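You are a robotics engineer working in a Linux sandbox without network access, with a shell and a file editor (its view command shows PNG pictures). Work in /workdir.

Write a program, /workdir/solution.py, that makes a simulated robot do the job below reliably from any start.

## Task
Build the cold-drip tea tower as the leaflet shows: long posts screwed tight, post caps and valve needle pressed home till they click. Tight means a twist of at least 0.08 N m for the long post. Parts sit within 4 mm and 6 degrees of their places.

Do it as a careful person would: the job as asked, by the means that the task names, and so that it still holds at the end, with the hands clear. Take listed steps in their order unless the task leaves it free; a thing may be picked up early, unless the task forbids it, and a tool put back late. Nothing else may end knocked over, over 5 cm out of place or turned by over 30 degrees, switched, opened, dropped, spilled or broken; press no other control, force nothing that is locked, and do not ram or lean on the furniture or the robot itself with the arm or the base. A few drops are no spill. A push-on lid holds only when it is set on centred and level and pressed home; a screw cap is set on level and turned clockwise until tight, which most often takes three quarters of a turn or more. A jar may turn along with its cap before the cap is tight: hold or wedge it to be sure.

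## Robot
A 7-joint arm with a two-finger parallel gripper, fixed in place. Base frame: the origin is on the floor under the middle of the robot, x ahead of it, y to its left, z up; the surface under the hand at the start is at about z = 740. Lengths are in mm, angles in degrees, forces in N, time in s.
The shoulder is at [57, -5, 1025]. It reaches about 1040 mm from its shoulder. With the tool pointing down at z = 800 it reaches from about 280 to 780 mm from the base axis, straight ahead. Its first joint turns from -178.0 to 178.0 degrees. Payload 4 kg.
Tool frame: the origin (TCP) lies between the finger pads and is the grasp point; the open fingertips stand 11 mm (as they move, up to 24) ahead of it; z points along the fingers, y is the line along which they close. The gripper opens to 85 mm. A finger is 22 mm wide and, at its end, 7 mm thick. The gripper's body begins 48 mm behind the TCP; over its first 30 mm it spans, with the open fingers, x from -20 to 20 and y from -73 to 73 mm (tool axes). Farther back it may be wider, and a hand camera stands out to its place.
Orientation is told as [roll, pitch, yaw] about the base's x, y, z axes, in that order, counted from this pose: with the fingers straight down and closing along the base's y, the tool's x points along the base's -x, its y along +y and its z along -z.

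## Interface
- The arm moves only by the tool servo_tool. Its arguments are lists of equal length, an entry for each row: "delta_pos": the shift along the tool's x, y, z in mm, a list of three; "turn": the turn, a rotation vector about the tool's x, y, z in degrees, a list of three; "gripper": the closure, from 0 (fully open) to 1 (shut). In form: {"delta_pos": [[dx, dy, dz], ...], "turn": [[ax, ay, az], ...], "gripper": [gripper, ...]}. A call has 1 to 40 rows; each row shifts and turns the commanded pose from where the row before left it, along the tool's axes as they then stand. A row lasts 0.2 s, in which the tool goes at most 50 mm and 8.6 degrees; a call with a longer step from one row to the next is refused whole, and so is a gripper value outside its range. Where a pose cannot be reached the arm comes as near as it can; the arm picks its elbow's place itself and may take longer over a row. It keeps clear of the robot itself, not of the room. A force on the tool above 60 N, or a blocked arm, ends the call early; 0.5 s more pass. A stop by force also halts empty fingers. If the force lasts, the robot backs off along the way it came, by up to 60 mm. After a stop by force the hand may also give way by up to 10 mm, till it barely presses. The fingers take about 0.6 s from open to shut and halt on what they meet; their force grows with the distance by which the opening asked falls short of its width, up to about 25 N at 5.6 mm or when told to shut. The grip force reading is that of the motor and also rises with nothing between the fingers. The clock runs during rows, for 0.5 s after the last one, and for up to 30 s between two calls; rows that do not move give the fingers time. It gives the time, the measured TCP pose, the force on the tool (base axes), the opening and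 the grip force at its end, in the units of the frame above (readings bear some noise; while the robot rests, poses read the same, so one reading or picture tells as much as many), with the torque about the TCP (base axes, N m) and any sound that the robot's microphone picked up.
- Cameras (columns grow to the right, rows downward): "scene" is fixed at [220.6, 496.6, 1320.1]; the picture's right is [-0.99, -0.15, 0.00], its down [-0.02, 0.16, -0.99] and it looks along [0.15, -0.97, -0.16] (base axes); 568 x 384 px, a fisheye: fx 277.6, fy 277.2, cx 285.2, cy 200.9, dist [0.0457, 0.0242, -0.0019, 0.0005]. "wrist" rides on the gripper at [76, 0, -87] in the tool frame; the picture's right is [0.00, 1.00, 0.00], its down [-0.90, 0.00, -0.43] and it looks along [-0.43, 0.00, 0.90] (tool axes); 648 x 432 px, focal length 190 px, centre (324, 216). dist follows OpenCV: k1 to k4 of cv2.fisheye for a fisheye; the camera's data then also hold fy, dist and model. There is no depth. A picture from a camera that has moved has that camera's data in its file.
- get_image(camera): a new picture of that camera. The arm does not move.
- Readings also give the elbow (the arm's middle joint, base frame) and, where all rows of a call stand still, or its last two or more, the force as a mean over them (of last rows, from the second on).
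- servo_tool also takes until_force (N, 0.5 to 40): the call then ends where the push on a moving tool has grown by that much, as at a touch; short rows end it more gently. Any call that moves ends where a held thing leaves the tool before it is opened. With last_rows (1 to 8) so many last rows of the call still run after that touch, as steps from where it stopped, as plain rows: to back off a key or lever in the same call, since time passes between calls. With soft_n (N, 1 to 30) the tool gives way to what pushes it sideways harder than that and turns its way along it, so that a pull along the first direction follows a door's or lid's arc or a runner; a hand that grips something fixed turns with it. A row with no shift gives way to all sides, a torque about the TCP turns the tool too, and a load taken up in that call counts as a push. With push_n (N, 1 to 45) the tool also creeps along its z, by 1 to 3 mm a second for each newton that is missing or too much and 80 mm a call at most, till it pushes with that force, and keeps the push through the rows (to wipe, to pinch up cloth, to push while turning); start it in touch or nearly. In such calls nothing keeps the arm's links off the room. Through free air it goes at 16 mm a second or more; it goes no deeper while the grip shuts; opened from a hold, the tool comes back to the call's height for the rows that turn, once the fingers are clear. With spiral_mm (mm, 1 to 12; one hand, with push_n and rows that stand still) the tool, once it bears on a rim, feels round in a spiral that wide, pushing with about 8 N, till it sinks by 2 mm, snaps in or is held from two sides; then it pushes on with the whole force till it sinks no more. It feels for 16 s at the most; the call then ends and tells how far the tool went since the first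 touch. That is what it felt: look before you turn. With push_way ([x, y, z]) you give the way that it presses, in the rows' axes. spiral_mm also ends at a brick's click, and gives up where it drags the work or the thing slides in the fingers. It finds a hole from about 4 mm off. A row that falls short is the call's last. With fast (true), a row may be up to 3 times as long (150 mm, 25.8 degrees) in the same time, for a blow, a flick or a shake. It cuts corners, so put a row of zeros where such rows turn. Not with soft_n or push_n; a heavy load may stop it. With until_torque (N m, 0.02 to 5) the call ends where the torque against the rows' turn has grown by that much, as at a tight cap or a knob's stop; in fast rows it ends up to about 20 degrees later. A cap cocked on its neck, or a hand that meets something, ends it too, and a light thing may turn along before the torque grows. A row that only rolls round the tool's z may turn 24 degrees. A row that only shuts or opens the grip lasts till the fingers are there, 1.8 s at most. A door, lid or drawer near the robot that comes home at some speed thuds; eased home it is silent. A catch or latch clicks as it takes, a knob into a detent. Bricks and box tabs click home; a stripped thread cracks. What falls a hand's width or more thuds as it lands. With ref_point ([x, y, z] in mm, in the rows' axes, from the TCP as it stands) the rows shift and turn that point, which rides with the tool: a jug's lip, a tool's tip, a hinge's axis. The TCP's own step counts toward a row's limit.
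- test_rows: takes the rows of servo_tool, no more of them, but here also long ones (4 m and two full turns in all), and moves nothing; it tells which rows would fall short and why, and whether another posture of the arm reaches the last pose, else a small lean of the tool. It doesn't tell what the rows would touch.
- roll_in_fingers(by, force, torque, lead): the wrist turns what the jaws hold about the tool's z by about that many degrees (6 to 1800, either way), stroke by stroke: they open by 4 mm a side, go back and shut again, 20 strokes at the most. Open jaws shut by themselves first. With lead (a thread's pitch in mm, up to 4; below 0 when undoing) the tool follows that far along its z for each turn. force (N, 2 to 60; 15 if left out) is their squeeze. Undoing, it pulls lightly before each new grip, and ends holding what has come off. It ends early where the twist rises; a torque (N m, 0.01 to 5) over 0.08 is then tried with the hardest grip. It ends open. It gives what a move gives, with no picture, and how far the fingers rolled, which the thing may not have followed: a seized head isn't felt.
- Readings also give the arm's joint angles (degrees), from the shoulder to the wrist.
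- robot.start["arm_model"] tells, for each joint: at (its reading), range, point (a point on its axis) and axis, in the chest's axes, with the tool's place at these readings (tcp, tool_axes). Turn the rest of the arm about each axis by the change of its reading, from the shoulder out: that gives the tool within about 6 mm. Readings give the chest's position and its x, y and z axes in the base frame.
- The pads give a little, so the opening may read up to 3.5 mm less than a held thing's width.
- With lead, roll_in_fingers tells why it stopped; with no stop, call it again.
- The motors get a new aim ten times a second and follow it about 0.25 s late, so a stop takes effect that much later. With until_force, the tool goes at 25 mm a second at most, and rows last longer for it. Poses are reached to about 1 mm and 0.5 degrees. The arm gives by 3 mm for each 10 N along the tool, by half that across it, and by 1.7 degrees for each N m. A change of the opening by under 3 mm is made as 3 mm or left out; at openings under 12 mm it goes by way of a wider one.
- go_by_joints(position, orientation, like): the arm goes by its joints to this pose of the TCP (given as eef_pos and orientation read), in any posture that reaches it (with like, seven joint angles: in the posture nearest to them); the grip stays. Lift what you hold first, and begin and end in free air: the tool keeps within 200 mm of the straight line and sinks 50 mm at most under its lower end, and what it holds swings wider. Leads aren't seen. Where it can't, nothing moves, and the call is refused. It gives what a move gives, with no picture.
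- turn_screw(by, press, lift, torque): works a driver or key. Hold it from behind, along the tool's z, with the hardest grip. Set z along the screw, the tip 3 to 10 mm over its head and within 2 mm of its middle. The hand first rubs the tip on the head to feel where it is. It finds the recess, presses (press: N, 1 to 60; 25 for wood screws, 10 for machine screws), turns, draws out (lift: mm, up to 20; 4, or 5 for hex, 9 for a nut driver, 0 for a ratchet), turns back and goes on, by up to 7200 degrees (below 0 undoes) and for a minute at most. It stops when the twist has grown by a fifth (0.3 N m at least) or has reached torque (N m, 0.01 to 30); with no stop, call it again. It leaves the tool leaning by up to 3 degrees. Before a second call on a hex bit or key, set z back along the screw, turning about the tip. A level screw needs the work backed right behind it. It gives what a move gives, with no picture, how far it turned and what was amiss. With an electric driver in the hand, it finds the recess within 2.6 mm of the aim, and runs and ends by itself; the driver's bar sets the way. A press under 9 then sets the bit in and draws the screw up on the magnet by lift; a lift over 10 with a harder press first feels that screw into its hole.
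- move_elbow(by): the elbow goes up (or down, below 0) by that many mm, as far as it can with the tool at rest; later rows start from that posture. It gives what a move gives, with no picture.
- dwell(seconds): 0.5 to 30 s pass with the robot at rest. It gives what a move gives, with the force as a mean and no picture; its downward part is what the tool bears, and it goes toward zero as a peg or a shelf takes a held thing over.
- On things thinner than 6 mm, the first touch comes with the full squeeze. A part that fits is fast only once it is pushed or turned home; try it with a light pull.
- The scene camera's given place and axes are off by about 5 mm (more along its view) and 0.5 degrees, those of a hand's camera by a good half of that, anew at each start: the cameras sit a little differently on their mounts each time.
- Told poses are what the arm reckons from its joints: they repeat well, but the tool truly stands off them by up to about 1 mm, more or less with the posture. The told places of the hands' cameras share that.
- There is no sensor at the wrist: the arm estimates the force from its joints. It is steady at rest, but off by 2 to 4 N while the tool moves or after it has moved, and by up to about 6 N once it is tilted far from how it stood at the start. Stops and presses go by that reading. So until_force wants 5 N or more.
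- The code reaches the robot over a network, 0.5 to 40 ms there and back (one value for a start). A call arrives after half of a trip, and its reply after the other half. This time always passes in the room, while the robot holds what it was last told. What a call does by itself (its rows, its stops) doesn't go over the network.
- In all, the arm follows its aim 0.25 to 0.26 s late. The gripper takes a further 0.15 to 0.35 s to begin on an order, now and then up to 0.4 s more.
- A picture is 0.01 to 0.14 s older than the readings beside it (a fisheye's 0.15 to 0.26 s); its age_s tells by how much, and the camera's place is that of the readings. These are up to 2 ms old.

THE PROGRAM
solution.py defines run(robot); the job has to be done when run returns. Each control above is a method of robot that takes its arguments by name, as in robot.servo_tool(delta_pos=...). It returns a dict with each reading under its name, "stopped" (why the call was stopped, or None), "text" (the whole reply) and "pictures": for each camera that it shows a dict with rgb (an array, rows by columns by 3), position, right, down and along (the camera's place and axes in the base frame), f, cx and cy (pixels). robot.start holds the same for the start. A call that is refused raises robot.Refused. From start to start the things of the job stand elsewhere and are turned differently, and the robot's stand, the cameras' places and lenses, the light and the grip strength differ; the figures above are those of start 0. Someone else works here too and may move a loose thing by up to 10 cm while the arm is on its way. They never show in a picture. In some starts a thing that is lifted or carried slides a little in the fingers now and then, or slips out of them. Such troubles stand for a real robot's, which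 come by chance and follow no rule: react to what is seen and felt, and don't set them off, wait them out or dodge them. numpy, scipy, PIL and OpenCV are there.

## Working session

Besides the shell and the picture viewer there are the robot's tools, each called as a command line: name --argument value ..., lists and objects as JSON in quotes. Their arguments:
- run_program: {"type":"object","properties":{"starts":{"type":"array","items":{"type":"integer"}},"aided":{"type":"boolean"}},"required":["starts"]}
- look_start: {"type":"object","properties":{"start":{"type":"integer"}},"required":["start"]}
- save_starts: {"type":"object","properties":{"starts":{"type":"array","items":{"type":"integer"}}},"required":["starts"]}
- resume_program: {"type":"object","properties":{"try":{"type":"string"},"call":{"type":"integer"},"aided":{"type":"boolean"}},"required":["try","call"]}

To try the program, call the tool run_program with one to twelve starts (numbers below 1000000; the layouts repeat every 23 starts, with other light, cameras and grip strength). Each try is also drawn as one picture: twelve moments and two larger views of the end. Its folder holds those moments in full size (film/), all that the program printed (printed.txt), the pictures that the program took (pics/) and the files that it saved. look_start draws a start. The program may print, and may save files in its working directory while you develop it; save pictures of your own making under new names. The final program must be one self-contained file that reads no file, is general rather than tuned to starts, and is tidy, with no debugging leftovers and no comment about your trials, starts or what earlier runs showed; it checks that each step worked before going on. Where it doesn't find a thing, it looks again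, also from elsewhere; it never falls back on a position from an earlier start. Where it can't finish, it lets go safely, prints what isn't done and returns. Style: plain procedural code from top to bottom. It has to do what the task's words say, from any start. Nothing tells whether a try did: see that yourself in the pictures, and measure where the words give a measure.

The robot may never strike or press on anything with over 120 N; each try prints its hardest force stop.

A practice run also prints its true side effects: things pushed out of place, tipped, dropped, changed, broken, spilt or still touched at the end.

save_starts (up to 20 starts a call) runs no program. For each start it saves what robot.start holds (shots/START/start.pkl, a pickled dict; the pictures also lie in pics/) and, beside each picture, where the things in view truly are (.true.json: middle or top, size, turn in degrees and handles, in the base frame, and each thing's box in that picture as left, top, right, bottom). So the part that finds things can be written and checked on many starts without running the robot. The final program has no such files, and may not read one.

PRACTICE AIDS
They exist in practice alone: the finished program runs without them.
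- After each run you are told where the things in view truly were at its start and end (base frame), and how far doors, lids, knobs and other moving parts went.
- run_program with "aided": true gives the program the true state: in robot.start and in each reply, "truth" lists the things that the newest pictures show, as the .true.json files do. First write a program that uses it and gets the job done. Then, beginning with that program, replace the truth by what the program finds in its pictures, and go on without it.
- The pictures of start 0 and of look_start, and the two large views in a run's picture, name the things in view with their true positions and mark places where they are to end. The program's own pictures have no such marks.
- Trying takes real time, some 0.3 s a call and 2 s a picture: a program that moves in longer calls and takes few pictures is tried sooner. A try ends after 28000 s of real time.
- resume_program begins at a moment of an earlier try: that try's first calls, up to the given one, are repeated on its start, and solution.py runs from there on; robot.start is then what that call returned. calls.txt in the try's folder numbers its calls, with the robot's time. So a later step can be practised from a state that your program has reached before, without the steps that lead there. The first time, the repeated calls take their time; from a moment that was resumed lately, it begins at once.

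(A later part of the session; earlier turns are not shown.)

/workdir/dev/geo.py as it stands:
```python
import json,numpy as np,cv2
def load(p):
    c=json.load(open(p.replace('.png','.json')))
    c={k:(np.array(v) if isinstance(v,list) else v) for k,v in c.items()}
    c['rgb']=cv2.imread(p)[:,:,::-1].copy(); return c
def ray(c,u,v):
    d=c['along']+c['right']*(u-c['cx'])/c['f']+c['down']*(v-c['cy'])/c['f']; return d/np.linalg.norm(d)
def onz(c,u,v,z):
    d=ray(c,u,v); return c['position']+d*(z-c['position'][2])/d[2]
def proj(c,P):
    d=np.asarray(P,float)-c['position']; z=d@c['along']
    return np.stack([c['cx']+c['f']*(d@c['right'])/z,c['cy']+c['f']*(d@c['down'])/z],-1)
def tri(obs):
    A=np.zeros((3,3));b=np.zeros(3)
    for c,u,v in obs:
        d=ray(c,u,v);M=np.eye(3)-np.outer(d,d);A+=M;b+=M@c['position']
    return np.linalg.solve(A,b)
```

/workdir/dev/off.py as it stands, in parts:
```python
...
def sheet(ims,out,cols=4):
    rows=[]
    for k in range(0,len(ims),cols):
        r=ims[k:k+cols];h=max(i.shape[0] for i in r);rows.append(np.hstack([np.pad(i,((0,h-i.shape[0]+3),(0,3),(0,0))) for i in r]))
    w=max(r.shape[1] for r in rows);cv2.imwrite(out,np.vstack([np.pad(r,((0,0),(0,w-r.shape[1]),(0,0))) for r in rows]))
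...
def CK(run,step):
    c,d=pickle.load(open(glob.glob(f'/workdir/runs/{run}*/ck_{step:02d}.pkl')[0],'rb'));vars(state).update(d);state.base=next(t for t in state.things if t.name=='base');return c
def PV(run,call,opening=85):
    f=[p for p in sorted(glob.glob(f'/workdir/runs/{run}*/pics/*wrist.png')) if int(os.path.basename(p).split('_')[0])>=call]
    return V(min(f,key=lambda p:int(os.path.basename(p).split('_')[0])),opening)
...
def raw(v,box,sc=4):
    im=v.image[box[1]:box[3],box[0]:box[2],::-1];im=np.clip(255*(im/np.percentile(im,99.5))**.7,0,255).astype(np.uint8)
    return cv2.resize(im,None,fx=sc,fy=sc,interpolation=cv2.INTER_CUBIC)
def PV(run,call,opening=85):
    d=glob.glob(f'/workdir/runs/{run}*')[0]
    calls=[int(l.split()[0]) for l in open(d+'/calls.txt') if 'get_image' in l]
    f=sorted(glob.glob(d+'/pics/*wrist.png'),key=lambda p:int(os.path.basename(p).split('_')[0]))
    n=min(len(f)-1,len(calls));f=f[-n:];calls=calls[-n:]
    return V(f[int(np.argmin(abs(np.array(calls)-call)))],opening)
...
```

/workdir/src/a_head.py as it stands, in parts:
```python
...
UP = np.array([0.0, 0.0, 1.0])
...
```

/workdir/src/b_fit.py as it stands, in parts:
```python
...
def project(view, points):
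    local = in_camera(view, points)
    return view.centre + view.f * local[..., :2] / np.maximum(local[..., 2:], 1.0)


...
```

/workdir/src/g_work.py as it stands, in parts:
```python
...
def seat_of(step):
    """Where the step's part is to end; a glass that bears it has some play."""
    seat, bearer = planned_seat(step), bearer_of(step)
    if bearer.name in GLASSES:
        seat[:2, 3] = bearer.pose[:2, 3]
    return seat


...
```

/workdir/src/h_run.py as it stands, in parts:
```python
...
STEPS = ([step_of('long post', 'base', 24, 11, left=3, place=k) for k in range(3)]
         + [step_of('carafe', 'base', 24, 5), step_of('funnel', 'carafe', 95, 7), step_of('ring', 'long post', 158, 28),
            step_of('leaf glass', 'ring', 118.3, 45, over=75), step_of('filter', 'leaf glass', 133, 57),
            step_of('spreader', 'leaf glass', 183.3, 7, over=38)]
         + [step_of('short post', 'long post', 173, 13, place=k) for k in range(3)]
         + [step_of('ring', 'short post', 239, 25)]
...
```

run_program --starts '[161,162,163,164,165,166]' --aided true

```text
start 161: the program ran to its end; ended at 2101 s after 1060 calls; force stops 0; side effects: none; picture: runs/063_start161/film.png
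truly, at the start (base frame, mm): tower base middle [523.0, -44.0, 757.0], turned -90.0 degrees; short post middle [465.0, 362.0, 791.0], turned 74.0 degrees; short post middle [513.0, 348.0, 791.0], turned 74.0 degrees; short post middle [561.0, 334.0, 791.0], turned 74.0 degrees; shelf ring middle [401.0, 168.0, 747.0], turned 111.0 degrees; shelf ring middle [627.0, 207.0, 747.0], turned 174.0 degrees; glass carafe middle [765.0, -150.0, 779.0], turned -96.0 degrees; carafe funnel middle [670.0, 52.0, 748.0], turned 20.0 degrees; short leaf glass middle [588.0, -519.0, 776.0], turned -136.0 degrees; tall water glass middle [801.0, -289.0, 787.0], turned 45.0 degrees; stemmed leaf filter middle [442.0, -524.0, 777.0], turned 58.0 degrees; drip spreader middle [464.0, -360.0, 748.0], turned 108.0 degrees; ice grid middle [532.0, -191.0, 773.0], turned 80.0 degrees; wooden lid middle [430.0, -258.0, 748.0], turned -175.0 degrees; long post middle [478.0, 408.0, 827.0], turned 74.0 degrees; post cap middle [672.0, -132.0, 750.0], turned 172.0 degrees
truly, at the end (base frame, mm): tower base middle [523.0, -44.0, 757.0], turned -90.0 degrees; short post middle [490.0, -101.0, 959.0], turned 60.0 degrees; short post middle [490.0, 13.0, 959.0], turned 74.0 degrees; shelf ring middle [523.0, -44.0, 987.0], turned 30.0 degrees; shelf ring middle [523.0, -44.0, 906.0], turned 150.0 degrees; glass carafe middle [522.0, -43.0, 803.0], turned 24.0 degrees; carafe funnel middle [523.0, -43.0, 843.0], turned 14.0 degrees; tall water glass middle [522.0, -44.0, 1003.0], turned 61.0 degrees; drip spreader middle [524.0, -44.0, 932.0], turned 142.0 degrees; ice grid middle [522.0, -44.0, 1031.0], turned -161.0 degrees; long post middle [490.0, -101.0, 845.0], turned 54.0 degrees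; post cap middle [490.0, 13.0, 1005.0], turned -158.0 degrees; long post middle [589.0, -44.0, 845.0], turned 37.0 degrees; long post middle [490.0, 13.0, 845.0], turned 75.0 degrees; red tape gun middle [482.0, 597.0, 769.0], turned 5.0 degrees; post block middle [496.0, 378.0, 755.0], turned -106.0 degrees
Trouble: the long post slipped out of the fingers
Trouble: the carafe slipped out of the fingers
Trouble: the funnel slipped out of the fingers
Trouble: the ring slipped out of the fingers
Trouble: the leaf glass slipped out of the fingers
Trouble: the filter slipped out of the fingers
Trouble: the short post slipped out of the fingers
Trouble: the ring slipped out of the fingers
Trouble: the cap slipped out of the fingers
Trouble: the water glass slipped out of the fingers
Trouble: the needle does not go into its seat
Trouble: the ice grid slipped out of the fingers
Trouble: the lid slipped out of the fingers
Trouble: the lid is out of reach
Trouble: the lid is out of reach
Trouble: the lid is out of reach
Trouble: not found: lid
Stopped: not found: lid
Not done: lid
END done 19 cpu 238 time 2100.5 MB 380

start 162: the program ran to its end; ended at 1547 s after 766 calls; force stops 0; side effects: none; picture: runs/063_start162/film.png
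truly, at the start (base frame, mm): tower base middle [564.0, 30.0, 757.0], turned -90.0 degrees; short post middle [464.0, 425.0, 791.0], turned 80.0 degrees; short post middle [513.0, 416.0, 791.0], turned 80.0 degrees; short post middle [563.0, 408.0, 791.0], turned 80.0 degrees; shelf ring middle [457.0, 251.0, 747.0], turned 107.0 degrees; shelf ring middle [682.0, 272.0, 747.0], turned -96.0 degrees; glass carafe middle [754.0, -54.0, 779.0], turned 149.0 degrees; carafe funnel middle [394.0, 88.0, 748.0], turned -172.0 degrees; short leaf glass middle [777.0, -175.0, 776.0], turned -109.0 degrees; tall water glass middle [654.0, -478.0, 770.0], turned 2.0 degrees; stemmed leaf filter middle [492.0, -170.0, 777.0], turned -22.0 degrees; drip spreader middle [453.0, -285.0, 748.0], turned -107.0 degrees; ice grid middle [743.0, -377.0, 773.0], turned -102.0 degrees; wooden lid middle [393.0, -158.0, 748.0], turned 91.0 degrees; long post middle [472.0, 472.0, 827.0], turned 80.0 degrees; post cap middle [605.0, -176.0, 750.0], turned -90.0 degrees
truly, at the end (base frame, mm): tower base middle [564.0, 30.0, 757.0], turned -90.0 degrees; short post middle [531.0, 87.0, 959.0], turned 76.0 degrees; short post middle [630.0, 31.0, 959.0], turned 46.0 degrees; shelf ring middle [564.0, 30.0, 906.0], turned 151.0 degrees; shelf ring middle [564.0, 30.0, 987.0], turned -90.0 degrees; glass carafe middle [564.0, 31.0, 803.0], turned -143.0 degrees; carafe funnel middle [564.0, 31.0, 843.0], turned 173.0 degrees; short leaf glass middle [563.0, 30.0, 894.0], turned -88.0 degrees; tall water glass middle [564.0, 30.0, 1003.0], turned 147.0 degrees; drip spreader middle [563.0, 30.0, 932.0], turned -98.0 degrees; wooden lid middle [393.0, -158.0, 748.0], turned 91.0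 degrees; long post middle [630.0, 31.0, 845.0], turned 31.0 degrees; post cap middle [531.0, 87.0, 1005.0], turned -35.0 degrees; long post middle [531.0, -27.0, 845.0], turned 66.0 degrees; long post middle [531.0, 87.0, 845.0], turned 101.0 degrees; post cap middle [531.0, -27.0, 1005.0], turned -176.0 degrees
Trouble: the long post slipped out of the fingers
Trouble: the carafe slipped out of the fingers
Trouble: the funnel slipped out of the fingers
Trouble: the filter slipped out of the fingers
Trouble: the spreader slipped out of the fingers
Trouble: the ring slipped out of the fingers
Trouble: the cap slipped out of the fingers
Trouble: the needle slipped out of the fingers
Trouble: not found: needle
Stopped: not found: needle
Not done: needle, ice grid, lid
END done 17 cpu 135 time 1547.2 MB 425

start 163: the program ran to its end; ended at 1514 s after 747 calls; force stops 0; side effects: none; picture: runs/063_start163/film.png
truly, at the start (base frame, mm): tower base middle [400.0, -91.0, 757.0], turned -180.0 degrees; short post middle [510.0, 320.0, 791.0], turned 80.0 degrees; short post middle [559.0, 312.0, 791.0], turned 80.0 degrees; short post middle [608.0, 303.0, 791.0], turned 80.0 degrees; shelf ring middle [344.0, 154.0, 747.0], turned 110.0 degrees; shelf ring middle [562.0, 177.0, 747.0], turned 179.0 degrees; glass carafe middle [577.0, -74.0, 779.0], turned -45.0 degrees; carafe funnel middle [567.0, -246.0, 748.0], turned -158.0 degrees; short leaf glass middle [700.0, -158.0, 776.0], turned -130.0 degrees; tall water glass middle [759.0, -318.0, 787.0], turned 64.0 degrees; stemmed leaf filter middle [304.0, -518.0, 777.0], turned -42.0 degrees; drip spreader middle [337.0, -432.0, 748.0], turned -140.0 degrees; ice grid middle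 [507.0, -586.0, 773.0], turned 117.0 degrees; wooden lid middle [330.0, -272.0, 748.0], turned 44.0 degrees; long post middle [518.0, 368.0, 827.0], turned 80.0 degrees; post cap middle [348.0, -354.0, 750.0], turned -6.0 degrees
truly, at the end (base frame, mm): tower base middle [401.0, -91.0, 757.0], turned 180.0 degrees; short post middle [458.0, -58.0, 959.0], turned 55.0 degrees; short post middle [343.0, -58.0, 959.0], turned 40.0 degrees; shelf ring middle [401.0, -91.0, 906.0], turned -180.0 degrees; shelf ring middle [401.0, -91.0, 987.0], turned -180.0 degrees; glass carafe middle [400.0, -92.0, 803.0], turned -65.0 degrees; carafe funnel middle [400.0, -91.0, 843.0], turned 166.0 degrees; short leaf glass middle [401.0, -90.0, 894.0], turned -130.0 degrees; tall water glass middle [401.0, -91.0, 1003.0], turned 149.0 degrees; drip spreader middle [401.0, -91.0, 932.0], turned -99.0 degrees; ice grid middle [507.0, -586.0, 773.0], turned 117.0 degrees; long post middle [343.0, -58.0, 845.0], turned 32.0 degrees; post cap middle [458.0, -58.0, 1005.0], turned 35.0 degrees; long post middle [458.0, -58.0, 845.0], turned 66.0 degrees; post cap middle [401.0, -157.0, 1005.0], turned -86.0 degrees; post cap middle [343.0, -58.0, 1005.0], turned -116.0 degrees
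Trouble: the long post slipped out of the fingers
Trouble: the carafe slipped out of the fingers
Trouble: the funnel slipped out of the fingers
Trouble: the fingers met something
Trouble: the ring slipped out of the fingers
Trouble: the spreader slipped out of the fingers
Trouble: the ring slipped out of the fingers
Trouble: the cap slipped out of the fingers
Trouble: the needle slipped out of the fingers
Trouble: not found: needle
Stopped: not found: needle
Not done: needle, ice grid, lid
END done 17 cpu 128 time 1514.3 MB 442

start 164: the program ran to its end; ended at 1347 s after 668 calls; force stops 0; side effects: none; picture: runs/063_start164/film.png
truly, at the start (base frame, mm): tower base middle [581.0, -85.0, 757.0], turned -92.0 degrees; short post middle [456.0, 308.0, 791.0], turned 103.0 degrees; short post middle [505.0, 319.0, 791.0], turned 103.0 degrees; short post middle [554.0, 331.0, 791.0], turned 103.0 degrees; shelf ring middle [443.0, 134.0, 747.0], turned 111.0 degrees; shelf ring middle [638.0, 156.0, 747.0], turned 164.0 degrees; glass carafe middle [485.0, -257.0, 779.0], turned 8.0 degrees; carafe funnel middle [383.0, -40.0, 748.0], turned 131.0 degrees; short leaf glass middle [688.0, -249.0, 776.0], turned -61.0 degrees; tall water glass middle [692.0, -571.0, 787.0], turned -22.0 degrees; stemmed leaf filter middle [526.0, -499.0, 777.0], turned 129.0 degrees; drip spreader middle [376.0, -302.0, 748.0], turned -25.0 degrees; ice grid middle [806.0, -227.0, 773.0], turned -99.0 degrees; wooden lid middle [474.0, -416.0, 748.0], turned 77.0 degrees; long post middle [445.0, 354.0, 827.0], turned 103.0 degrees; post cap middle [391.0, -170.0, 750.0], turned 43.0 degrees
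truly, at the end (base frame, mm): tower base middle [581.0, -85.0, 757.0], turned -92.0 degrees; short post middle [545.0, -141.0, 959.0], turned 52.0 degrees; shelf ring middle [581.0, -85.0, 906.0], turned 148.0 degrees; shelf ring middle [581.0, -85.0, 987.0], turned 148.0 degrees; glass carafe middle [580.0, -84.0, 803.0], turned -23.0 degrees; tall water glass middle [579.0, -86.0, 1003.0], turned -5.0 degrees; ice grid middle [806.0, -227.0, 773.0], turned -99.0 degrees; wooden lid middle [474.0, -416.0, 748.0], turned 77.0 degrees; long post middle [545.0, -141.0, 845.0], turned 58.0 degrees; post cap middle [545.0, -141.0, 1005.0], turned 51.0 degrees; post cap middle [550.0, -27.0, 1005.0], turned 72.0 degrees; long post middle [550.0, -26.0, 845.0], turned 75.0 degrees; post cap middle [647.0, -87.0, 1005.0], turned -165.0 degrees; copper valve needle middle [563.0, -85.0, 1027.0], turned 58.0 degrees; tea tower leaflet middle [872.0, 234.0, 873.0], turned -94.0 degrees; red tape gun middle [533.0, 547.0, 769.0], turned 5.0 degrees
Trouble: the long post slipped out of the fingers
Trouble: the carafe slipped out of the fingers
Trouble: the funnel slipped out of the fingers
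Trouble: the leaf glass slipped out of the fingers
Trouble: the spreader slipped out of the fingers
Trouble: the short post slipped out of the fingers
Trouble: the ring slipped out of the fingers
Trouble: the water glass slipped out of the fingers
Trouble: the needle slipped out of the fingers
Trouble: not found: needle
Stopped: not found: needle
Not done: needle, ice grid, lid
END done 17 cpu 102 time 1347.0 MB 394

start 165: the program ran to its end; ended at 1372 s after 677 calls; force stops 0; side effects: none; picture: runs/063_start165/film.png
truly, at the start (base frame, mm): tower base middle [488.0, 11.0, 757.0], turned 103.0 degrees; short post middle [497.0, 390.0, 791.0], turned 97.0 degrees; short post middle [547.0, 396.0, 791.0], turned 97.0 degrees; short post middle [597.0, 402.0, 791.0], turned 97.0 degrees; shelf ring middle [399.0, 242.0, 747.0], turned 110.0 degrees; shelf ring middle [601.0, 242.0, 747.0], turned 161.0 degrees; glass carafe middle [554.0, -180.0, 779.0], turned 95.0 degrees; carafe funnel middle [790.0, -275.0, 748.0], turned -2.0 degrees; short leaf glass middle [529.0, -297.0, 767.0], turned -114.0 degrees; tall water glass middle [558.0, -448.0, 787.0], turned -8.0 degrees; stemmed leaf filter middle [323.0, -375.0, 777.0], turned -108.0 degrees; drip spreader middle [447.0, -296.0, 748.0], turned -107.0 degrees; ice grid middle [464.0, -157.0, 773.0], turned -96.0 degrees; wooden lid middle [367.0, -174.0, 748.0], turned 125.0 degrees; long post middle [492.0, 438.0, 827.0], turned 97.0 degrees; post cap middle [317.0, 70.0, 750.0], turned -14.0 degrees
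truly, at the end (base frame, mm): tower base middle [488.0, 11.0, 757.0], turned 103.0 degrees; short post middle [508.0, 74.0, 959.0], turned 75.0 degrees; short post middle [424.0, -4.0, 959.0], turned 60.0 degrees; shelf ring middle [489.0, 11.0, 987.0], turned 103.0 degrees; shelf ring middle [488.0, 11.0, 906.0], turned 103.0 degrees; glass carafe middle [489.0, 12.0, 803.0], turned 127.0 degrees; carafe funnel middle [489.0, 12.0, 843.0], turned 131.0 degrees; short leaf glass middle [488.0, 12.0, 894.0], turned -3.0 degrees; tall water glass middle [490.0, 12.0, 1003.0], turned 34.0 degrees; drip spreader middle [488.0, 12.0, 932.0], turned -69.0 degrees; wooden lid middle [367.0, -174.0, 748.0], turned 125.0 degrees; long post middle [424.0, -4.0, 845.0], turned 80.0 degrees; post cap middle [508.0, 74.0, 1005.0], turned -70.0 degrees; post cap middle [534.0, -37.0, 1005.0], turned 70.0 degrees; long post middle [508.0, 74.0, 845.0], turned 103.0 degrees; post cap middle [424.0, -4.0, 1005.0], turned 143.0 degrees
Trouble: the carafe slipped out of the fingers
Trouble: the funnel slipped out of the fingers
Trouble: the ring slipped out of the fingers
Trouble: the filter slipped out of the fingers
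Trouble: the spreader slipped out of the fingers
Trouble: the ring slipped out of the fingers
Trouble: the needle slipped out of the fingers
Trouble: not found: needle
Stopped: not found: needle
Not done: needle, ice grid, lid
END done 17 cpu 113 time 1372.2 MB 422

start 166: the program ran to its end; ended at 1646 s after 868 calls; force stops 0; side effects: none; picture: runs/063_start166/film.png
truly, at the start (base frame, mm): tower base middle [600.0, -22.0, 757.0], turned -88.0 degrees; short post middle [502.0, 361.0, 791.0], turned 85.0 degrees; short post middle [551.0, 356.0, 791.0], turned 85.0 degrees; short post middle [601.0, 351.0, 791.0], turned 85.0 degrees; shelf ring middle [503.0, 206.0, 747.0], turned 103.0 degrees; shelf ring middle [719.0, 208.0, 747.0], turned 161.0 degrees; glass carafe middle [841.0, -138.0, 779.0], turned 29.0 degrees; carafe funnel middle [604.0, -295.0, 748.0], turned -77.0 degrees; short leaf glass middle [563.0, -182.0, 776.0], turned -86.0 degrees; tall water glass middle [919.0, -256.0, 787.0], turned 125.0 degrees; stemmed leaf filter middle [435.0, -35.0, 777.0], turned 86.0 degrees; drip spreader middle [524.0, -295.0, 748.0], turned 83.0 degrees; ice grid middle [482.0, -422.0, 773.0], turned -69.0 degrees; wooden lid middle [423.0, -124.0, 748.0], turned -179.0 degrees; long post middle [506.0, 408.0, 827.0], turned 85.0 degrees; post cap middle [419.0, -192.0, 750.0], turned -122.0 degrees
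truly, at the end (base frame, mm): tower base middle [600.0, -22.0, 757.0], turned -87.0 degrees; short post middle [564.0, 34.0, 959.0], turned 82.0 degrees; shelf ring middle [600.0, -22.0, 987.0], turned 152.0 degrees; shelf ring middle [600.0, -23.0, 906.0], turned -87.0 degrees; glass carafe middle [599.0, -21.0, 803.0], turned -107.0 degrees; wooden lid middle [423.0, -124.0, 748.0], turned -179.0 degrees; long post middle [666.0, -19.0, 845.0], turned 42.0 degrees; long post middle [564.0, 34.0, 845.0], turned 52.0 degrees; post cap middle [564.0, 34.0, 1005.0], turned 18.0 degrees; post block middle [529.0, 382.0, 755.0], turned -96.0 degrees; tea tower leaflet middle [936.0, 201.0, 873.0], turned -91.0 degrees; red tape gun middle [582.0, 597.0, 769.0], turned 5.0 degrees
Trouble: the long post slipped out of the fingers
Trouble: the carafe slipped out of the fingers
Trouble: the funnel slipped out of the fingers
Trouble: the leaf glass slipped out of the fingers
Trouble: the filter slipped out of the fingers
Trouble: the short post slipped out of the fingers
Trouble: the short post does not go into its seat
Trouble: the ring slipped out of the fingers
Trouble: the cap slipped out of the fingers
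Trouble: the water glass slipped out of the fingers
Trouble: the needle slipped out of the fingers
Trouble: not found: needle
Stopped: not found: needle
Not done: needle, ice grid, lid
END done 17 cpu 129 time 1646.1 MB 422
```

```bash
cd /workdir && for s in 161 162 163 164 165 166; do echo == $s; awk '/STEP 17/{f=1} f' runs/063_start$s/log.txt | grep -E "in seat|slipped|found again|guess|short|Trouble|STEP" | cut -c1-150 | head -$([ $s = 161 ] && echo 45 || echo 8); done; sed -n 60,190p src/d_more.py
```

```text
== 161
[579] STEP 17 needle
[600]     short -4.4 [-0.26 -0.09] [-2.1, -0.3, -0.5] [-0.17, -0.35, 0.16]
[611]     short -5.37 [ 0.18 -1.03] [-1.2, -0.5, 0.8] [0.06, -0.08, 0.17]
[620]     short -4.45 [-0.3   0.18] [-2.2, -0.9, 1.0] [0.16, -0.33, -0.04]
[629]     short -5.79 [ 0.65 -1.08] [-0.8, -1.3, 0.5] [0.17, -0.04, -0.02]
[638]     short -4.73 [-0.16 -0.15] [-2.5, -0.8, 0.7] [-0.09, -0.4, -0.08]
[647]     short -4.87 [-0.45 -0.16] [-2.2, -0.9, 0.0] [0.05, -0.4, 0.12]
[649] PRINT Trouble: the needle does not go into its seat
[659]     short -4.47 [0.12 0.19] [-1.2, -0.1, 0.1] [0.02, -0.3, 0.02]
[681]   guess needle [407. 340. 767.] 114 0.71
[690]   guess needle [407. 340. 768.] 115 -1
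[690] found again [('needle', array([407., 340., 767.]), 114, -115, 0.68)]
[712]     short -0.62 [0.02 0.99] [-0.8, -1.0, 2.1] [0.13, -0.16, -0.05]
[759]     short 1.18 [1.75 1.65] [-1.4, -0.3, -1.8] [0.38, -0.37, -0.23]
[766] STEP 18 ice grid
[785] PRINT Trouble: the ice grid slipped out of the fingers
[794]   in seat? [0.41 0.99 1.09] 0.83 [0.96 0.5  0.38]
[794] found again [('ice grid', array([ 522.,  -44., 1032.]), 0, 169, 0.83)]
[795] STEP 19 lid
[812] PRINT Trouble: the lid slipped out of the fingers
[821]   in seat? [-0.15 -0.31  0.99] 0.59 [0.96 0.55 0.55]
[829]   guess lid [456. -39. 779.] 180 0.44
[829] found again [('lid', array([457.,  26., 931.]), 48, -178, 0.75)]
[829] PRINT Trouble: the lid is out of reach
[837]   in seat? [ 0.01 -0.25  0.88] 0.61 [0.95 0.53 0.53]
[845]   guess lid [456. -41. 778.] 179 0.41
[845] found again [('lid', array([453.,  11., 924.]), 136, -1, 0.79)]
[845] PRINT Trouble: the lid is out of reach
[853]   in seat? [ 0.01 -0.07  0.78] 0.59 [0.96 0.55 0.55]
[861]   guess lid [ 522.  -44. 1052.] 1 0.3
[861] found again [('lid', array([456., -38., 778.]), 180, -123, 0.43)]
[861] PRINT Trouble: the lid is out of reach
[869]   in seat? [-0.1  -0.14  0.88] 0.64 [0.96 0.55 0.55]
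[877]   guess lid [ 521.  -44. 1052.] 1 0.34
[893]   guess lid [457. -36. 778.] 176 0.14
[927]   guess lid [761.  -1. 791.] 113 0.15
[945]   guess lid [ 590. -419.  749.] 0 0.14
[962]   guess lid [615.  26. 748.] 0 0.19
[978]   guess lid [453.  -9. 776.] 179 0.16
[995]   guess lid [439. 589. 749.] 0 0.18
[1011]   guess lid [ 613. -378.  748.] 0 0.17
[1027]   guess lid [762.  -4. 791.] 110 0.16
[1043]   guess lid [762.  -1. 791.] 112 0.14
[1059]   guess lid [468. 584. 748.] 0 0.13
[1059] PRINT Trouble: not found: lid
== 162
[614] STEP 17 needle
[631] PRINT Trouble: the needle slipped out of the fingers
[640]   in seat? [ 1.17 -0.01  2.13] 0.3 [0.01 0.05 0.21]
[682]   guess needle [537. 654. 805.] 0 0.14
[690]   guess needle [595. 644. 805.] 0 0.14
[765]   guess needle [602. 600. 796.] 22 0.14
[765] PRINT Trouble: not found: needle
    do_step(STEPS[state.done])
== 163
[606] STEP 17 needle
[624] PRINT Trouble: the needle slipped out of the fingers
[633]   in seat? [ 0.5  -0.39  5.75] 0.44 [0.02 0.06 0.25]
[649]   guess needle [ 421. -101. 1062.] 120 0.33
[746] PRINT Trouble: not found: needle
    do_step(STEPS[state.done])
    raise Trouble('not found: ' + ', '.join(missing()))
<run_path>.Trouble: not found: needle
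== 164
[534] STEP 17 needle
[552] PRINT Trouble: the needle slipped out of the fingers
[561]   in seat? [-0.63  0.64  2.11] 0.28 [0.   0.03 0.22]
[569]   guess needle [ 526. -100. 1031.] 28 0.13
[667] PRINT Trouble: not found: needle
    do_step(STEPS[state.done])
    raise Trouble('not found: ' + ', '.join(missing()))
<run_path>.Trouble: not found: needle
== 165
[518] STEP 17 needle
[536] PRINT Trouble: the needle slipped out of the fingers
[545]   in seat? [ 0.88 -0.9   3.63] 0.39 [0.01 0.06 0.23]
[587]   guess needle [485. 648. 801.] 60 0.15
[595]   guess needle [553. 683. 805.] 0 0.14
[619]   guess needle [ 464.   14. 1068.] 76 0.53
[627]   guess needle [ 522.   16. 1026.] 114 0.47
[676] PRINT Trouble: not found: needle
== 166
[698] STEP 17 needle
[718] PRINT Trouble: the needle slipped out of the fingers
[727]   in seat? [-1.02  0.89  0.03] 0.37 [0.02 0.07 0.2 ]
[735]   guess needle [ 550.  -28. 1033.] 31 0.14
[777]   guess needle [625. 576. 805.] 0 0.15
[819]   guess needle [581. 624. 805.] 0 0.15
[827]   guess needle [596. 577. 805.] 0 0.13
[835]   guess needle [652. 578. 805.] 0 0.13


def climb(scores_of, pose, middle, reach, turn):
    """Improves a pose by ever smaller random moves about the part's middle. Gives it with its score."""
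    random = np.random.default_rng(0)
    for shrink in 0.72 ** np.arange(7):
        steps = np.r_[np.zeros((1, 6)), random.normal(size=(120, 6)) * shrink * [reach, reach, reach, turn, turn, 0]]
        moves = moves_in(pose @ pose_of(middle), steps)
        scores = scores_of(pose, moves)
        pose = moves[scores.argmax()] @ pose
    return pose, float(scores.max())


def rough_poses(views, name, area, count):
    """The poses, at any tilt, in which the part best fills the stray material."""
    corner, values = stray_material(views, name, area)
    middle = height_of(name) / 2 * UP
    inner, outer = solid_points(name, -2.0, 70) + middle, solid_points(name, 5.0, 70) + middle
    probes, weights = np.r_[inner, outer], np.r_[np.ones(70), np.full(70, -0.8)] / 70

    def filling(pose, moves):
        poses = moves @ pose
        cells = np.round((probes @ poses[:, :3, :3].transpose(0, 2, 1) + poses[:, None, :3, 3] - corner) / CELL).astype(int)
        return values[tuple(np.moveaxis(np.clip(cells, 0, np.array(values.shape) - 1), -1, 0))] @ weights

    spots = corner + CELL * np.argwhere(values > 0.5)
    for thing in state.fixtures[1:]:
        spots = spots[distance_to(thing, spots) > (0 if thing.name == 'leaflet' else -40)]
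    if not len(spots):
        return []
    random = np.random.default_rng(0)
    poses = np.tile(np.eye(4), (40000, 1, 1))
    poses[:, :3, :3] = Rotation.from_quat(random.normal(size=(len(poses), 4))).as_matrix()
    poses[:, :3, 3] = random.choice(spots, len(poses)) - (poses[:, :3, :3] @ random.choice(inner, len(poses))[..., None])[..., 0]
    turn = np.degrees(5 / max(radius_of(name), height_of(name) / 2))
    scores = np.concatenate([filling(np.eye(4), some) for some in np.split(poses, 20)])
    found = [climb(filling, pose, middle, 4, turn) for pose in distinct(name, poses[np.argsort(-scores)[:1500]], 30)]
    found.sort(key=lambda pair: -pair[1])
    best = distinct(name, [pose for pose, score in found if score > max(0.1, 0.5 * found[0][1])], count)
    turned = [flipped(name, pose) for pose in best]
    if name == 'ring':
        return [pose for pose in best + turned if lean_of(pose) < 90]
    slides = pose_of() + np.outer(span(30, 2), np.eye(16)[11]).reshape(-1, 4, 4)
    return best + [(pose @ slides)[filling(np.eye(4), pose @ slides).argmax()] if radius_of(name) < 10 else pose for pose in turned]


def distinct(name, poses, count):
    """The first poses that differ clearly from each other."""
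    kept = []
    for pose in poses:
        if len(kept) < count and not any(abs(pose[:3, 2] @ other[:3, 2]) > 0.96 and np.linalg.norm(middle_of(name, pose) - middle_of(name, other)) < 12
                                         for other in kept):
            kept.append(pose)
    return kept


def heading_of(pose):
    return np.degrees(np.arctan2(pose[1, 2], pose[0, 2]))


def footing(name, pose):
    """How likely it is, from 0 to 1, that a part stays at a pose that is no rest on the table."""
    points = carried(pose, shape_points(name, 4.0))
    over_table = points[:, 2].min() - TABLE
    props = [thing for thing in obstacles_but(state.fixtures[0]) if over_table < 8 or thing.name not in ('wall', 'leaflet')]
    gap = min(max(distance_to(thing, points).min(), -np.inf if thing.name in KIT and thing.name not in SPOUTED else 0) for thing in props)
    unpropped = np.interp(over_table, [40, 90], [0.72, 0.2])
    return np.interp(gap, [-10, -4, 3, 10], [0.5, 0.93, 0.93, unpropped]) * np.interp(over_table, [-10, -2], [0.3, 1])


def fit_freely(views, name, pose):
    """Fits a part at any tilt; if it then rests on the table, it is set there exactly. Gives its pose and likeness."""
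    frame, covers = pose @ pose_of(height_of(name) / 2 * UP), covers_near(middle_of(name, pose), 200)
    views = nearest_views(views, middle_of(name, pose), 4)
    if name == 'ring':
        pose = turned_to_marks(views, name, fit(views, name, pose, [5, 5, 5, 10, 10, 0], frame, covers, (4, 4, 3, 2))[0], covers)
    pose, share = fit(views, name, pose, [3, 3, 3, 5, 5, 2 * (name == 'ring')], frame, covers, (3, 2, 1.5, 1, 1))
    options = [(pose, likeness(views, name, pose, share, covers) * footing(name, pose))]
    x, y, z = middle_of(name, pose)
    for tilt in RESTS[name]:
        flat = resting(name, x, y, tilt, heading_of(pose))
        if abs(tilt - lean_of(pose)) < 15 and abs(middle_of(name, flat)[2] - z) < 8:
            options.append(settle(views, name, flat, 1.5, covers))
    pose, alike = max(options, key=lambda pair: pair[1])
    if name not in GLASSES:  # what showed this colour from the beginning is something else
        alike *= np.interp(colour_match(nearest_views(state.first_views, middle_of(name, pose), 4), name, pose)[0], [0.35, 0.65], [1, 0.4])
    if name in RACKED:  # the outline of a rod says little of where it ends; its foot may be hidden in the rack
        hidden = max(0, RACK_TOP + 8 - pose[2, 3]) if lean_of(pose) < 10 else 0
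        ends = carried(pose, np.outer([6 + hidden, body_length(name) - 8], UP))
        alike *= 0.5 + min(0.5, material_at(views, material_of(name, lean_of(pose) > 20), ends[None]).min())
    return pose, alike


def fallen_options(views, name, area, hints):
    """Poses in which a fallen part may rest, on the table or on other things, with how like the part each looks."""
    middle, size = height_of(name) / 2 * UP, max(radius_of(name), height_of(name) / 2)
    starts = [(pose, 1.0) for pose in hints]
    for pose in rough_poses(views, name, area, 6):
        near, covers = nearest_views(views, middle_of(name, pose), 4), covers_near(middle_of(name, pose), 200)
        starts.append(climb(lambda at, moves: outline_scores(near, name, at, moves, covers), pose, middle, 2, np.degrees(3 / size)))
        for tilt in RESTS[name]:
            if abs(tilt - lean_of(pose)) < 35 or size < 15 or size == radius_of(name):
                flat = resting(name, *middle_of(name, pose)[:2], tilt, heading_of(pose))
                ranges = {0: span(7.5, 2.5), 1: span(7.5, 2.5), 2: [0, 8, 15, 24, 30],
                          5: np.degrees(span(5 * (0 < tilt < 180), 2.5) / size)}
                starts.append(search(near, name, flat, ranges, pose_of(middle_of(name, flat)), covers))
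    fits = [fit_freely(views, name, pose) for pose, _ in sorted(starts, key=lambda pair: -pair[1])[:20]]
    if name in POSTS:
        best = distinct(name, [pose for pose, _ in sorted(fits, key=lambda pair: -pair[1])], 4)
        fits += [fit_freely(views, name, flipped(name, pose)) for pose in best]
    return [SimpleNamespace(name=name, pose=pose, likeness=alike, built=False) for pose, alike in fits]
```

```bash
cd /workdir && cat > dev/q.py <<'EOF'
exec(open('/workdir/dev/off.py').read())
ims=[]
for s,c in ((162,640),(163,633),(164,561),(165,545),(166,727)):
    run='063_start%d'%s;CK(run,17);seat=seat_of(STEPS[17])
    for k in (6,4,2,0):
        v=PV(run,c-k,85);p=project(v,(seat[:3,3]+60*UP)[None])[0].astype(int)
        box=[max(0,p[0]-65),max(0,p[1]-75),max(0,p[0]-65)+130,max(0,p[1]-75)+130]
        ims.append(raw(v,box,2.2))
sheet(ims,'v/n1.png',4)
EOF
python dev/q.py
```

```text
(no output)
```

View /workdir/v/n1.png

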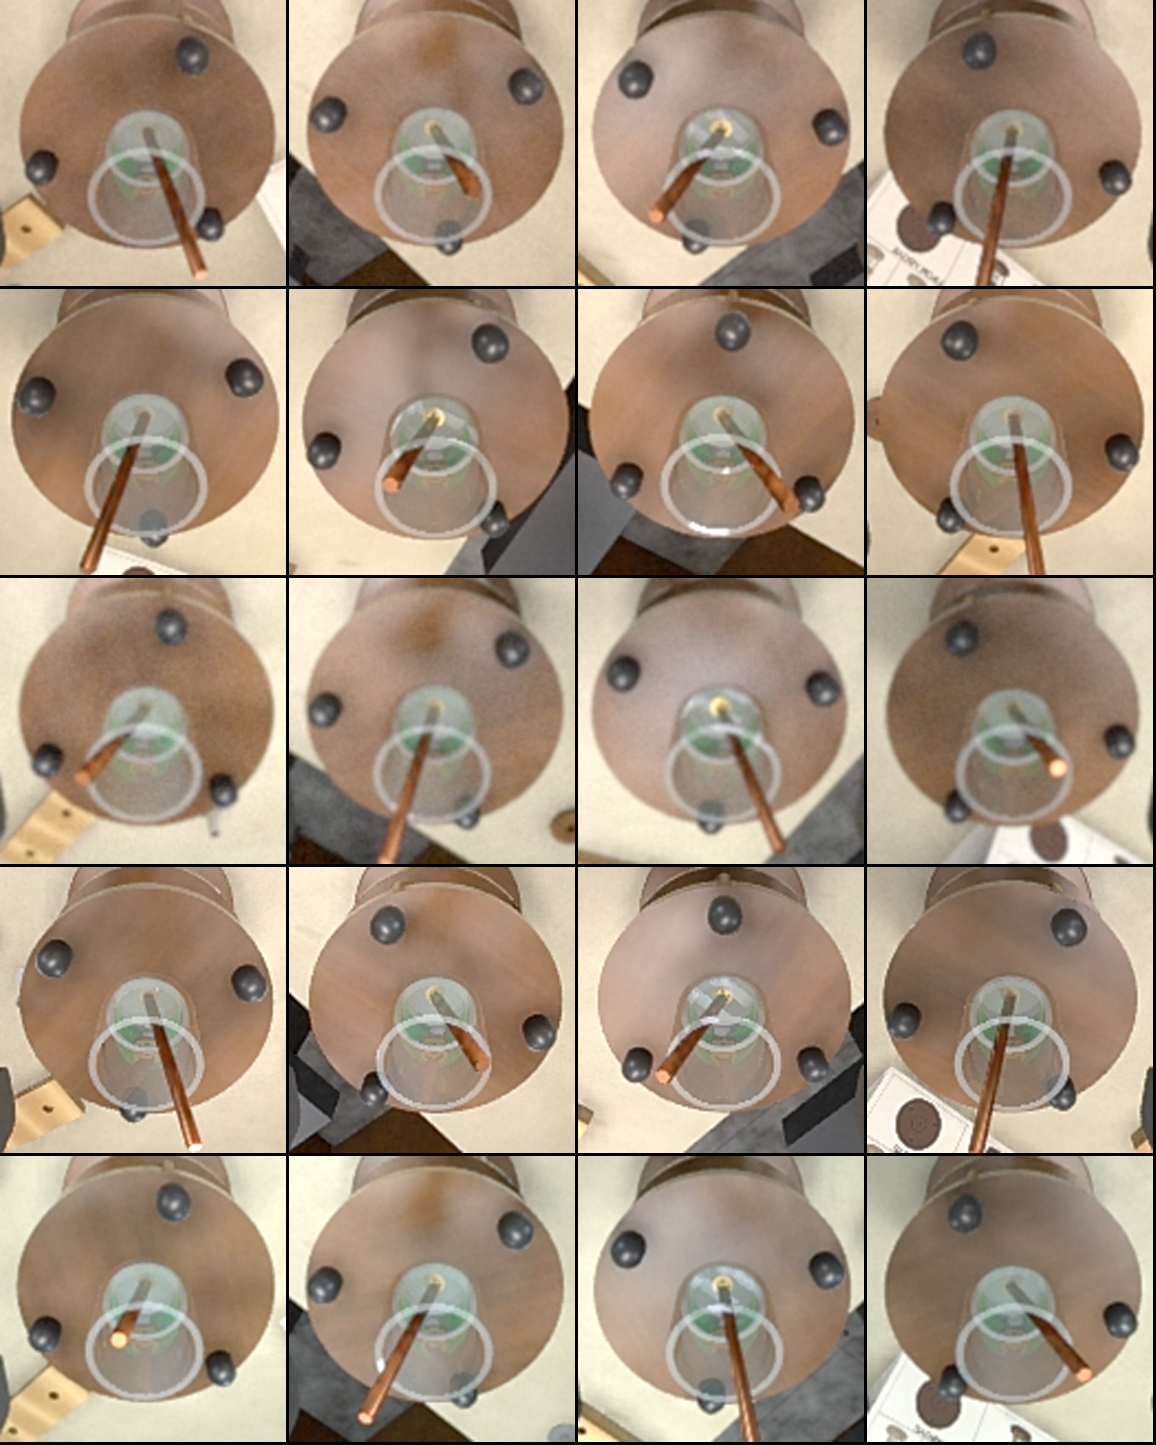

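```bash
cd /workdir && awk '/STEP 17/{f=1} /STEP 18/{f=0} f' runs/063_start161/log.txt | cut -c1-190 | grep -v "tower\|bearer\|  at " | head -70; awk '$1>=580 && $1<=603' runs/063_start161/moves.txt | sed -E 's/J \[[^]]*\] E \[[^]]*\]//' | cut -c1-150
```

```text
[579] STEP 17 needle
[579]   way [417.3  375.52 746.    -0.    -0.  ] merit 19.96 open 26 tilt 0.0 terms [ 46.42 518.34 865.5   -1.42  -0.    -0.  ]
[582]   hover [-0.49  0.84 -0.  ]
[585]   close [-0.6  -0.43  0.  ] 0.88 off [-0.04  0.07  0.01 -0.16  0.23  0.2 ]
[586]   width 8.0
[586]   in hand [-0.94 -0.   -0.5  -0.    0.2  -0.  ]
[589]   held [ 0.37 -0.1   0.35 -0.02 -0.1   0.  ] 0.7 free [ 0.19 -0.02 23.6  -0.15 -0.07 -0.  ] 0.79
[589]     SLID
[591]   held [-0.07  0.03 -0.03  0.01 -0.06 -0.  ] 0.52 free [ 0.04 -0.01  4.03  0.03  0.36 -0.  ] 0.64
[591]     SLID
[593]   held [-0.19 -0.01 -0.12  0.02 -0.04  0.  ] 0.56 free [-0.06  0.01 -0.94  0.03 -1.11  0.  ] 0.65
[593]     SLID
[600]     short -4.4 [-0.26 -0.09] [-2.1, -0.3, -0.5] [-0.17, -0.35, 0.16]
[603]   held [-0.06  0.01 -0.01  0.02 -0.08  0.  ] 0.61 free [-0.07 -0.03  5.36  0.02 -4.05  0.  ] 0.74
[603]     SLID
[605]   held [ 0.15  0.02  0.09  0.02 -0.04 -0.  ] 0.75 free [ 0.01  0.03  0.59  0.02 -0.08 -0.  ] 0.75
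[611]     short -5.37 [ 0.18 -1.03] [-1.2, -0.5, 0.8] [0.06, -0.08, 0.17]
[614]   held [ 0.12  0.01  0.07  0.01 -0.03 -0.  ] 0.77 free [ 0.01  0.01  0.5   0.02 -0.07 -0.  ] 0.76
[620]     short -4.45 [-0.3   0.18] [-2.2, -0.9, 1.0] [0.16, -0.33, -0.04]
[623]   held [-0.12 -0.02 -0.06 -0.01 -0.04 -0.  ] 0.75 free [-0.   -0.05 -0.4  -0.03 -0.06 -0.  ] 0.76
[629]     short -5.79 [ 0.65 -1.08] [-0.8, -1.3, 0.5] [0.17, -0.04, -0.02]
[632]   held [-0.11  0.02 -0.06 -0.01  0.02 -0.  ] 0.73 free [ 0.    0.03 -1.08 -0.    0.39 -0.  ] 0.72
[638]     short -4.73 [-0.16 -0.15] [-2.5, -0.8, 0.7] [-0.09, -0.4, -0.08]
[641]   held [-0.07 -0.02 -0.06 -0.    0.06  0.  ] 0.73 free [ 0.   -0.01 -0.71  0.    0.16  0.  ] 0.73
[647]     short -4.87 [-0.45 -0.16] [-2.2, -0.9, 0.0] [0.05, -0.4, 0.12]
[649] PRINT Trouble: the needle does not go into its seat
[650]   held [-0.13  0.02 -0.08  0.    0.02 -0.  ] 0.74 free [-0.    0.06 -1.14  0.02  0.13 -0.  ] 0.73
[652]   held [-0.19 -0.06 -0.12  0.06  0.03 -0.  ] 0.81 free [ 0.07 -0.04 -2.38  0.12  2.54 -0.  ] 0.76
[659]     short -4.47 [0.12 0.19] [-1.2, -0.1, 0.1] [0.02, -0.3, 0.02]
[671]   elbow [-117.86   69.87   35.72] [-44.41  31.07   4.9 ] [21.3, 37.4, -51.7, 89.5, 30.5, 68.3, 108.7] [38.6, 29.3, -20.8, 90.1, 11.0, 62.7, 125.3]
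[680]   elbow [  76.23 -111.27   33.55] [ 32.11 -40.15   4.64] [75.0, 35.5, 54.5, 98.0, -31.9, 63.3, -105.2] [56.9, 28.6, 24.4, 97.4, -13.6, 56.8, -122.1]
[681]   guess needle [407. 340. 767.] 114 0.71
[689]   elbow [-104.     99.47   44.25] [-33.58  36.4    4.72] [14.9, 47.7, -47.6, 86.3, 37.8, 62.9, 105.2] [31.7, 39.4, -15.7, 87.1, 12.1, 55.1, 125.0]
[690]   ends [429.43 388.1  792.51 -21.9  -47.14] 0.61
[690]   guess needle [407. 340. 768.] 115 -1
[690] found again [('needle', array([407., 340., 767.]), 114, -115, 0.68)]
[690] ASIDE needle [429.5  389.35 791.39 -21.85 -47.59] [552.77 196.82 743.95 -57.07   5.03] 90.0 room 18.86
[690]   way [429.5  389.35 791.39 -21.85 -47.59] merit 12.1 open 26 tilt 104.0 terms [ 44.19 480.79 791.1   21.26   3.88  -9.16]
[693]   hover [-0.01 -0.58  0.  ]
[699]   close [ 0.02 -0.46  0.  ] 0.66 off [ 0.72  0.53  0.24 -0.49 -0.09  0.15]
[701]   width 8.0
[701]   in hand [-0.61 -0.   -0.2  -0.   -0.06  0.  ]
[704]   held [ 0.22 -0.29  0.31 -0.04  0.3  -0.  ] 0.61 free [ 0.05 -0.31  1.56 -0.06 -0.07 -0.  ] 0.68
[704]     SLID
[706]   held [ 0.1  -0.05  0.04  0.   -0.03 -0.  ] 0.54 free [ 0.   -0.04  0.19  0.   -0.14 -0.  ] 0.54
[712]     short -0.62 [0.02 0.99] [-0.8, -1.0, 2.1] [0.13, -0.16, -0.05]
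[715]   way [552.8  197.8  743.95 -57.07   5.03] merit -24.49 open 26 tilt 66.0 terms [ 28.8  431.6  768.31 146.16 -13.36 -19.93]
[723]   hover [ 0.34 -2.61 -0.  ]
[729]   elbow [ 26.26 -31.02   2.33] [ 26.36 -30.88   2.23] [53.1, 29.6, 17.1, 127.6, 52.6, 10.3, 85.0] [53.1, 29.6, 17.1, 127.6, 52.6, 10.3, 85.0]
[731]   elbow [ 39.56 -47.74   6.43] [ 35.48 -43.7    5.19] [56.6, 34.3, 22.6, 127.9, 54.5, 4.9, 82.0] [55.4, 34.1, 20.9, 127.9, 60.5, 5.7, 76.1]
[733]   elbow [ 74.38 -89.93  22.2 ] [ 62.26 -74.64  14.97] [66.2, 41.4, 36.0, 129.4, 67.0, -6.3, 66.4] [62.7, 40.1, 30.9, 129.3, 41.6, -3.4, 92.4]
[735]   elbow [ 64.58 -77.75  16.7 ] [ 61.59 -74.    14.76] [63.1, 41.1, 31.4, 129.4, 41.4, -4.4, 92.2] [62.1, 40.7, 30.0, 129.3, 30.1, -3.8, 103.6]
[736]   close [-0.22 -0.46  0.  ] 0.84 off [-0.58 -0.15  0.73 -0.05  0.03  0.07]
[738]   elbow [ 62.02 -74.23  14.98] [ 61.89 -74.18  15.04] [62.0, 40.9, 30.1, 129.4, 30.2, -4.1, 103.6] [62.0, 40.9, 30.1, 129.4, 30.2, -4.1, 103.6]
[739]   felt 0.74 [438.8, 203.8, 766.0] [-1.1, -0.2, 1.7] False
[740]   width 8.0
[740]   in hand [-0.47  0.   -1.88 -0.   -0.   -0.  ]
[742]   elbow [ 56.84 -69.12  13.15] [ 56.81 -69.85  13.02] [61.4, 38.8, 29.3, 129.3, 30.9, -2.0, 103.7] [61.4, 38.8, 29.3, 129.3, 30.9, -2.0, 103.7]
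[745]   held [-0.09  0.05 -0.08 -0.    0.11 -0.  ] 0.55 free [-0.02  0.08 -0.32 -0.    0.36 -0.  ] 0.56
[753]   held [ 0.03 -0.13  0.06  0.01  0.25 -0.  ] 0.54 free [ 0.02 -0.15  0.1   0.01  0.52 -0.  ] 0.57
[759]     SOUND heard: snap
[759]     short 1.18 [1.75 1.65] [-1.4, -0.3, -1.8] [0.38, -0.37, -0.23]
[760]   pressed [513.3, -64.6, 1067.6] [-1.7, 0.1, 14.5] 4
[762]   eased [513.4, -64.6, 1067.7] [-1.6, 0.3, 6.4] 4
[766]   seated [-1.26 -0.1 ] 0.73 off seat [-0.03  1.9 ]
580 servo_tool 27 1188.7 [418.8, 375.4, 904.7] [0.0, -0.2, -135.3]  F [-1.4, -0.4, -0.6] 85.2 None []
581 servo_tool 1 1190.2 [419.2, 375.3, 904.7] [0.1, 0.1, -135.4]  F [-2.9, -1.3, -0.4] 25.5 None []
583 servo_tool 2 1191.2 [416.4, 376.0, 897.1] [0.1, 0.1, -134.8]  F [-1.1, -1.7, -0.2] 25.5 None []
584 servo_tool 8 1193.4 [417.3, 376.3, 864.9] [-0.1, -0.2, -134.9]  F [0.0, -1.5, 0.5] 25.5 None []
586 servo_tool 1 1194.5 [417.3, 376.3, 865.0] [-0.1, -0.2, -135.4]  F [-0.3, -1.3, 1.1] 8.0 None []
587 servo_tool 4 1195.8 [417.7, 377.1, 877.2] [-0.1, -0.2, -135.4]  F [-1.7, -1.6, -2.7] 8.0 None []
588 servo_tool 3 1196.9 [417.0, 376.6, 905.3] [-0.1, -0.2, -135.4]  F [-1.1, -1.2, -3.5] 8.0 None []
590 servo_tool 26 1202.8 [524.3, -44.2, 1202.6] [-0.2, -0.1, 175.0]  F [-3.0, -2.0, -1.2] 8.0 None []
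592 servo_tool 2 1204.0 [522.8, -45.1, 1208.7] [0.0, -0.5, 175.0]  F [-2.0, -0.3, -1.7] 8.0 None []
594 servo_tool 2 1205.2 [523.6, -44.7, 1207.3] [-0.4, 0.4, 175.0]  F [-1.8, -1.1, -1.9] 8.0 None []
595 servo_tool 21 1209.9 [521.9, -44.1, 1127.6] [-0.1, 1.0, 175.0]  F [-2.4, -0.8, 0.5] 8.0 None []
596 servo_tool 2 1210.8 [521.9, -44.2, 1122.4] [-0.1, 1.0, 175.0]  F [-0.4, -0.8, -0.1] 8.0 None []
597 servo_tool 1 1211.5 [522.3, -44.2, 1118.7] [0.1, 0.5, 175.0]  F [-3.0, -1.7, -0.5] 8.0 None []
598 servo_tool 8 1213.6 [523.0, -44.0, 1111.6] [0.1, 0.5, 175.0]  F [-1.2, -1.0, -0.1] 8.0 None []
599 servo_tool 1 1214.3 [522.8, -44.2, 1109.8] [0.1, 0.5, 175.0]  F [-1.6, -1.2, -0.7] 8.0 None []
600 servo_tool 11 1217.0 [522.4, -44.1, 1100.3] [0.1, 0.5, 175.0]  F [-2.1, -0.3, -0.5] 8.0 None []
601 servo_tool 4 1218.3 [522.5, -44.2, 1104.2] [0.1, 0.5, 175.0]  F [-0.8, -1.6, -1.6] 8.0 None []
602 servo_tool 12 1221.2 [522.1, -44.6, 1206.7] [0.1, 0.5, 175.0]  F [-2.3, -0.4, -2.8] 8.0 None []
```

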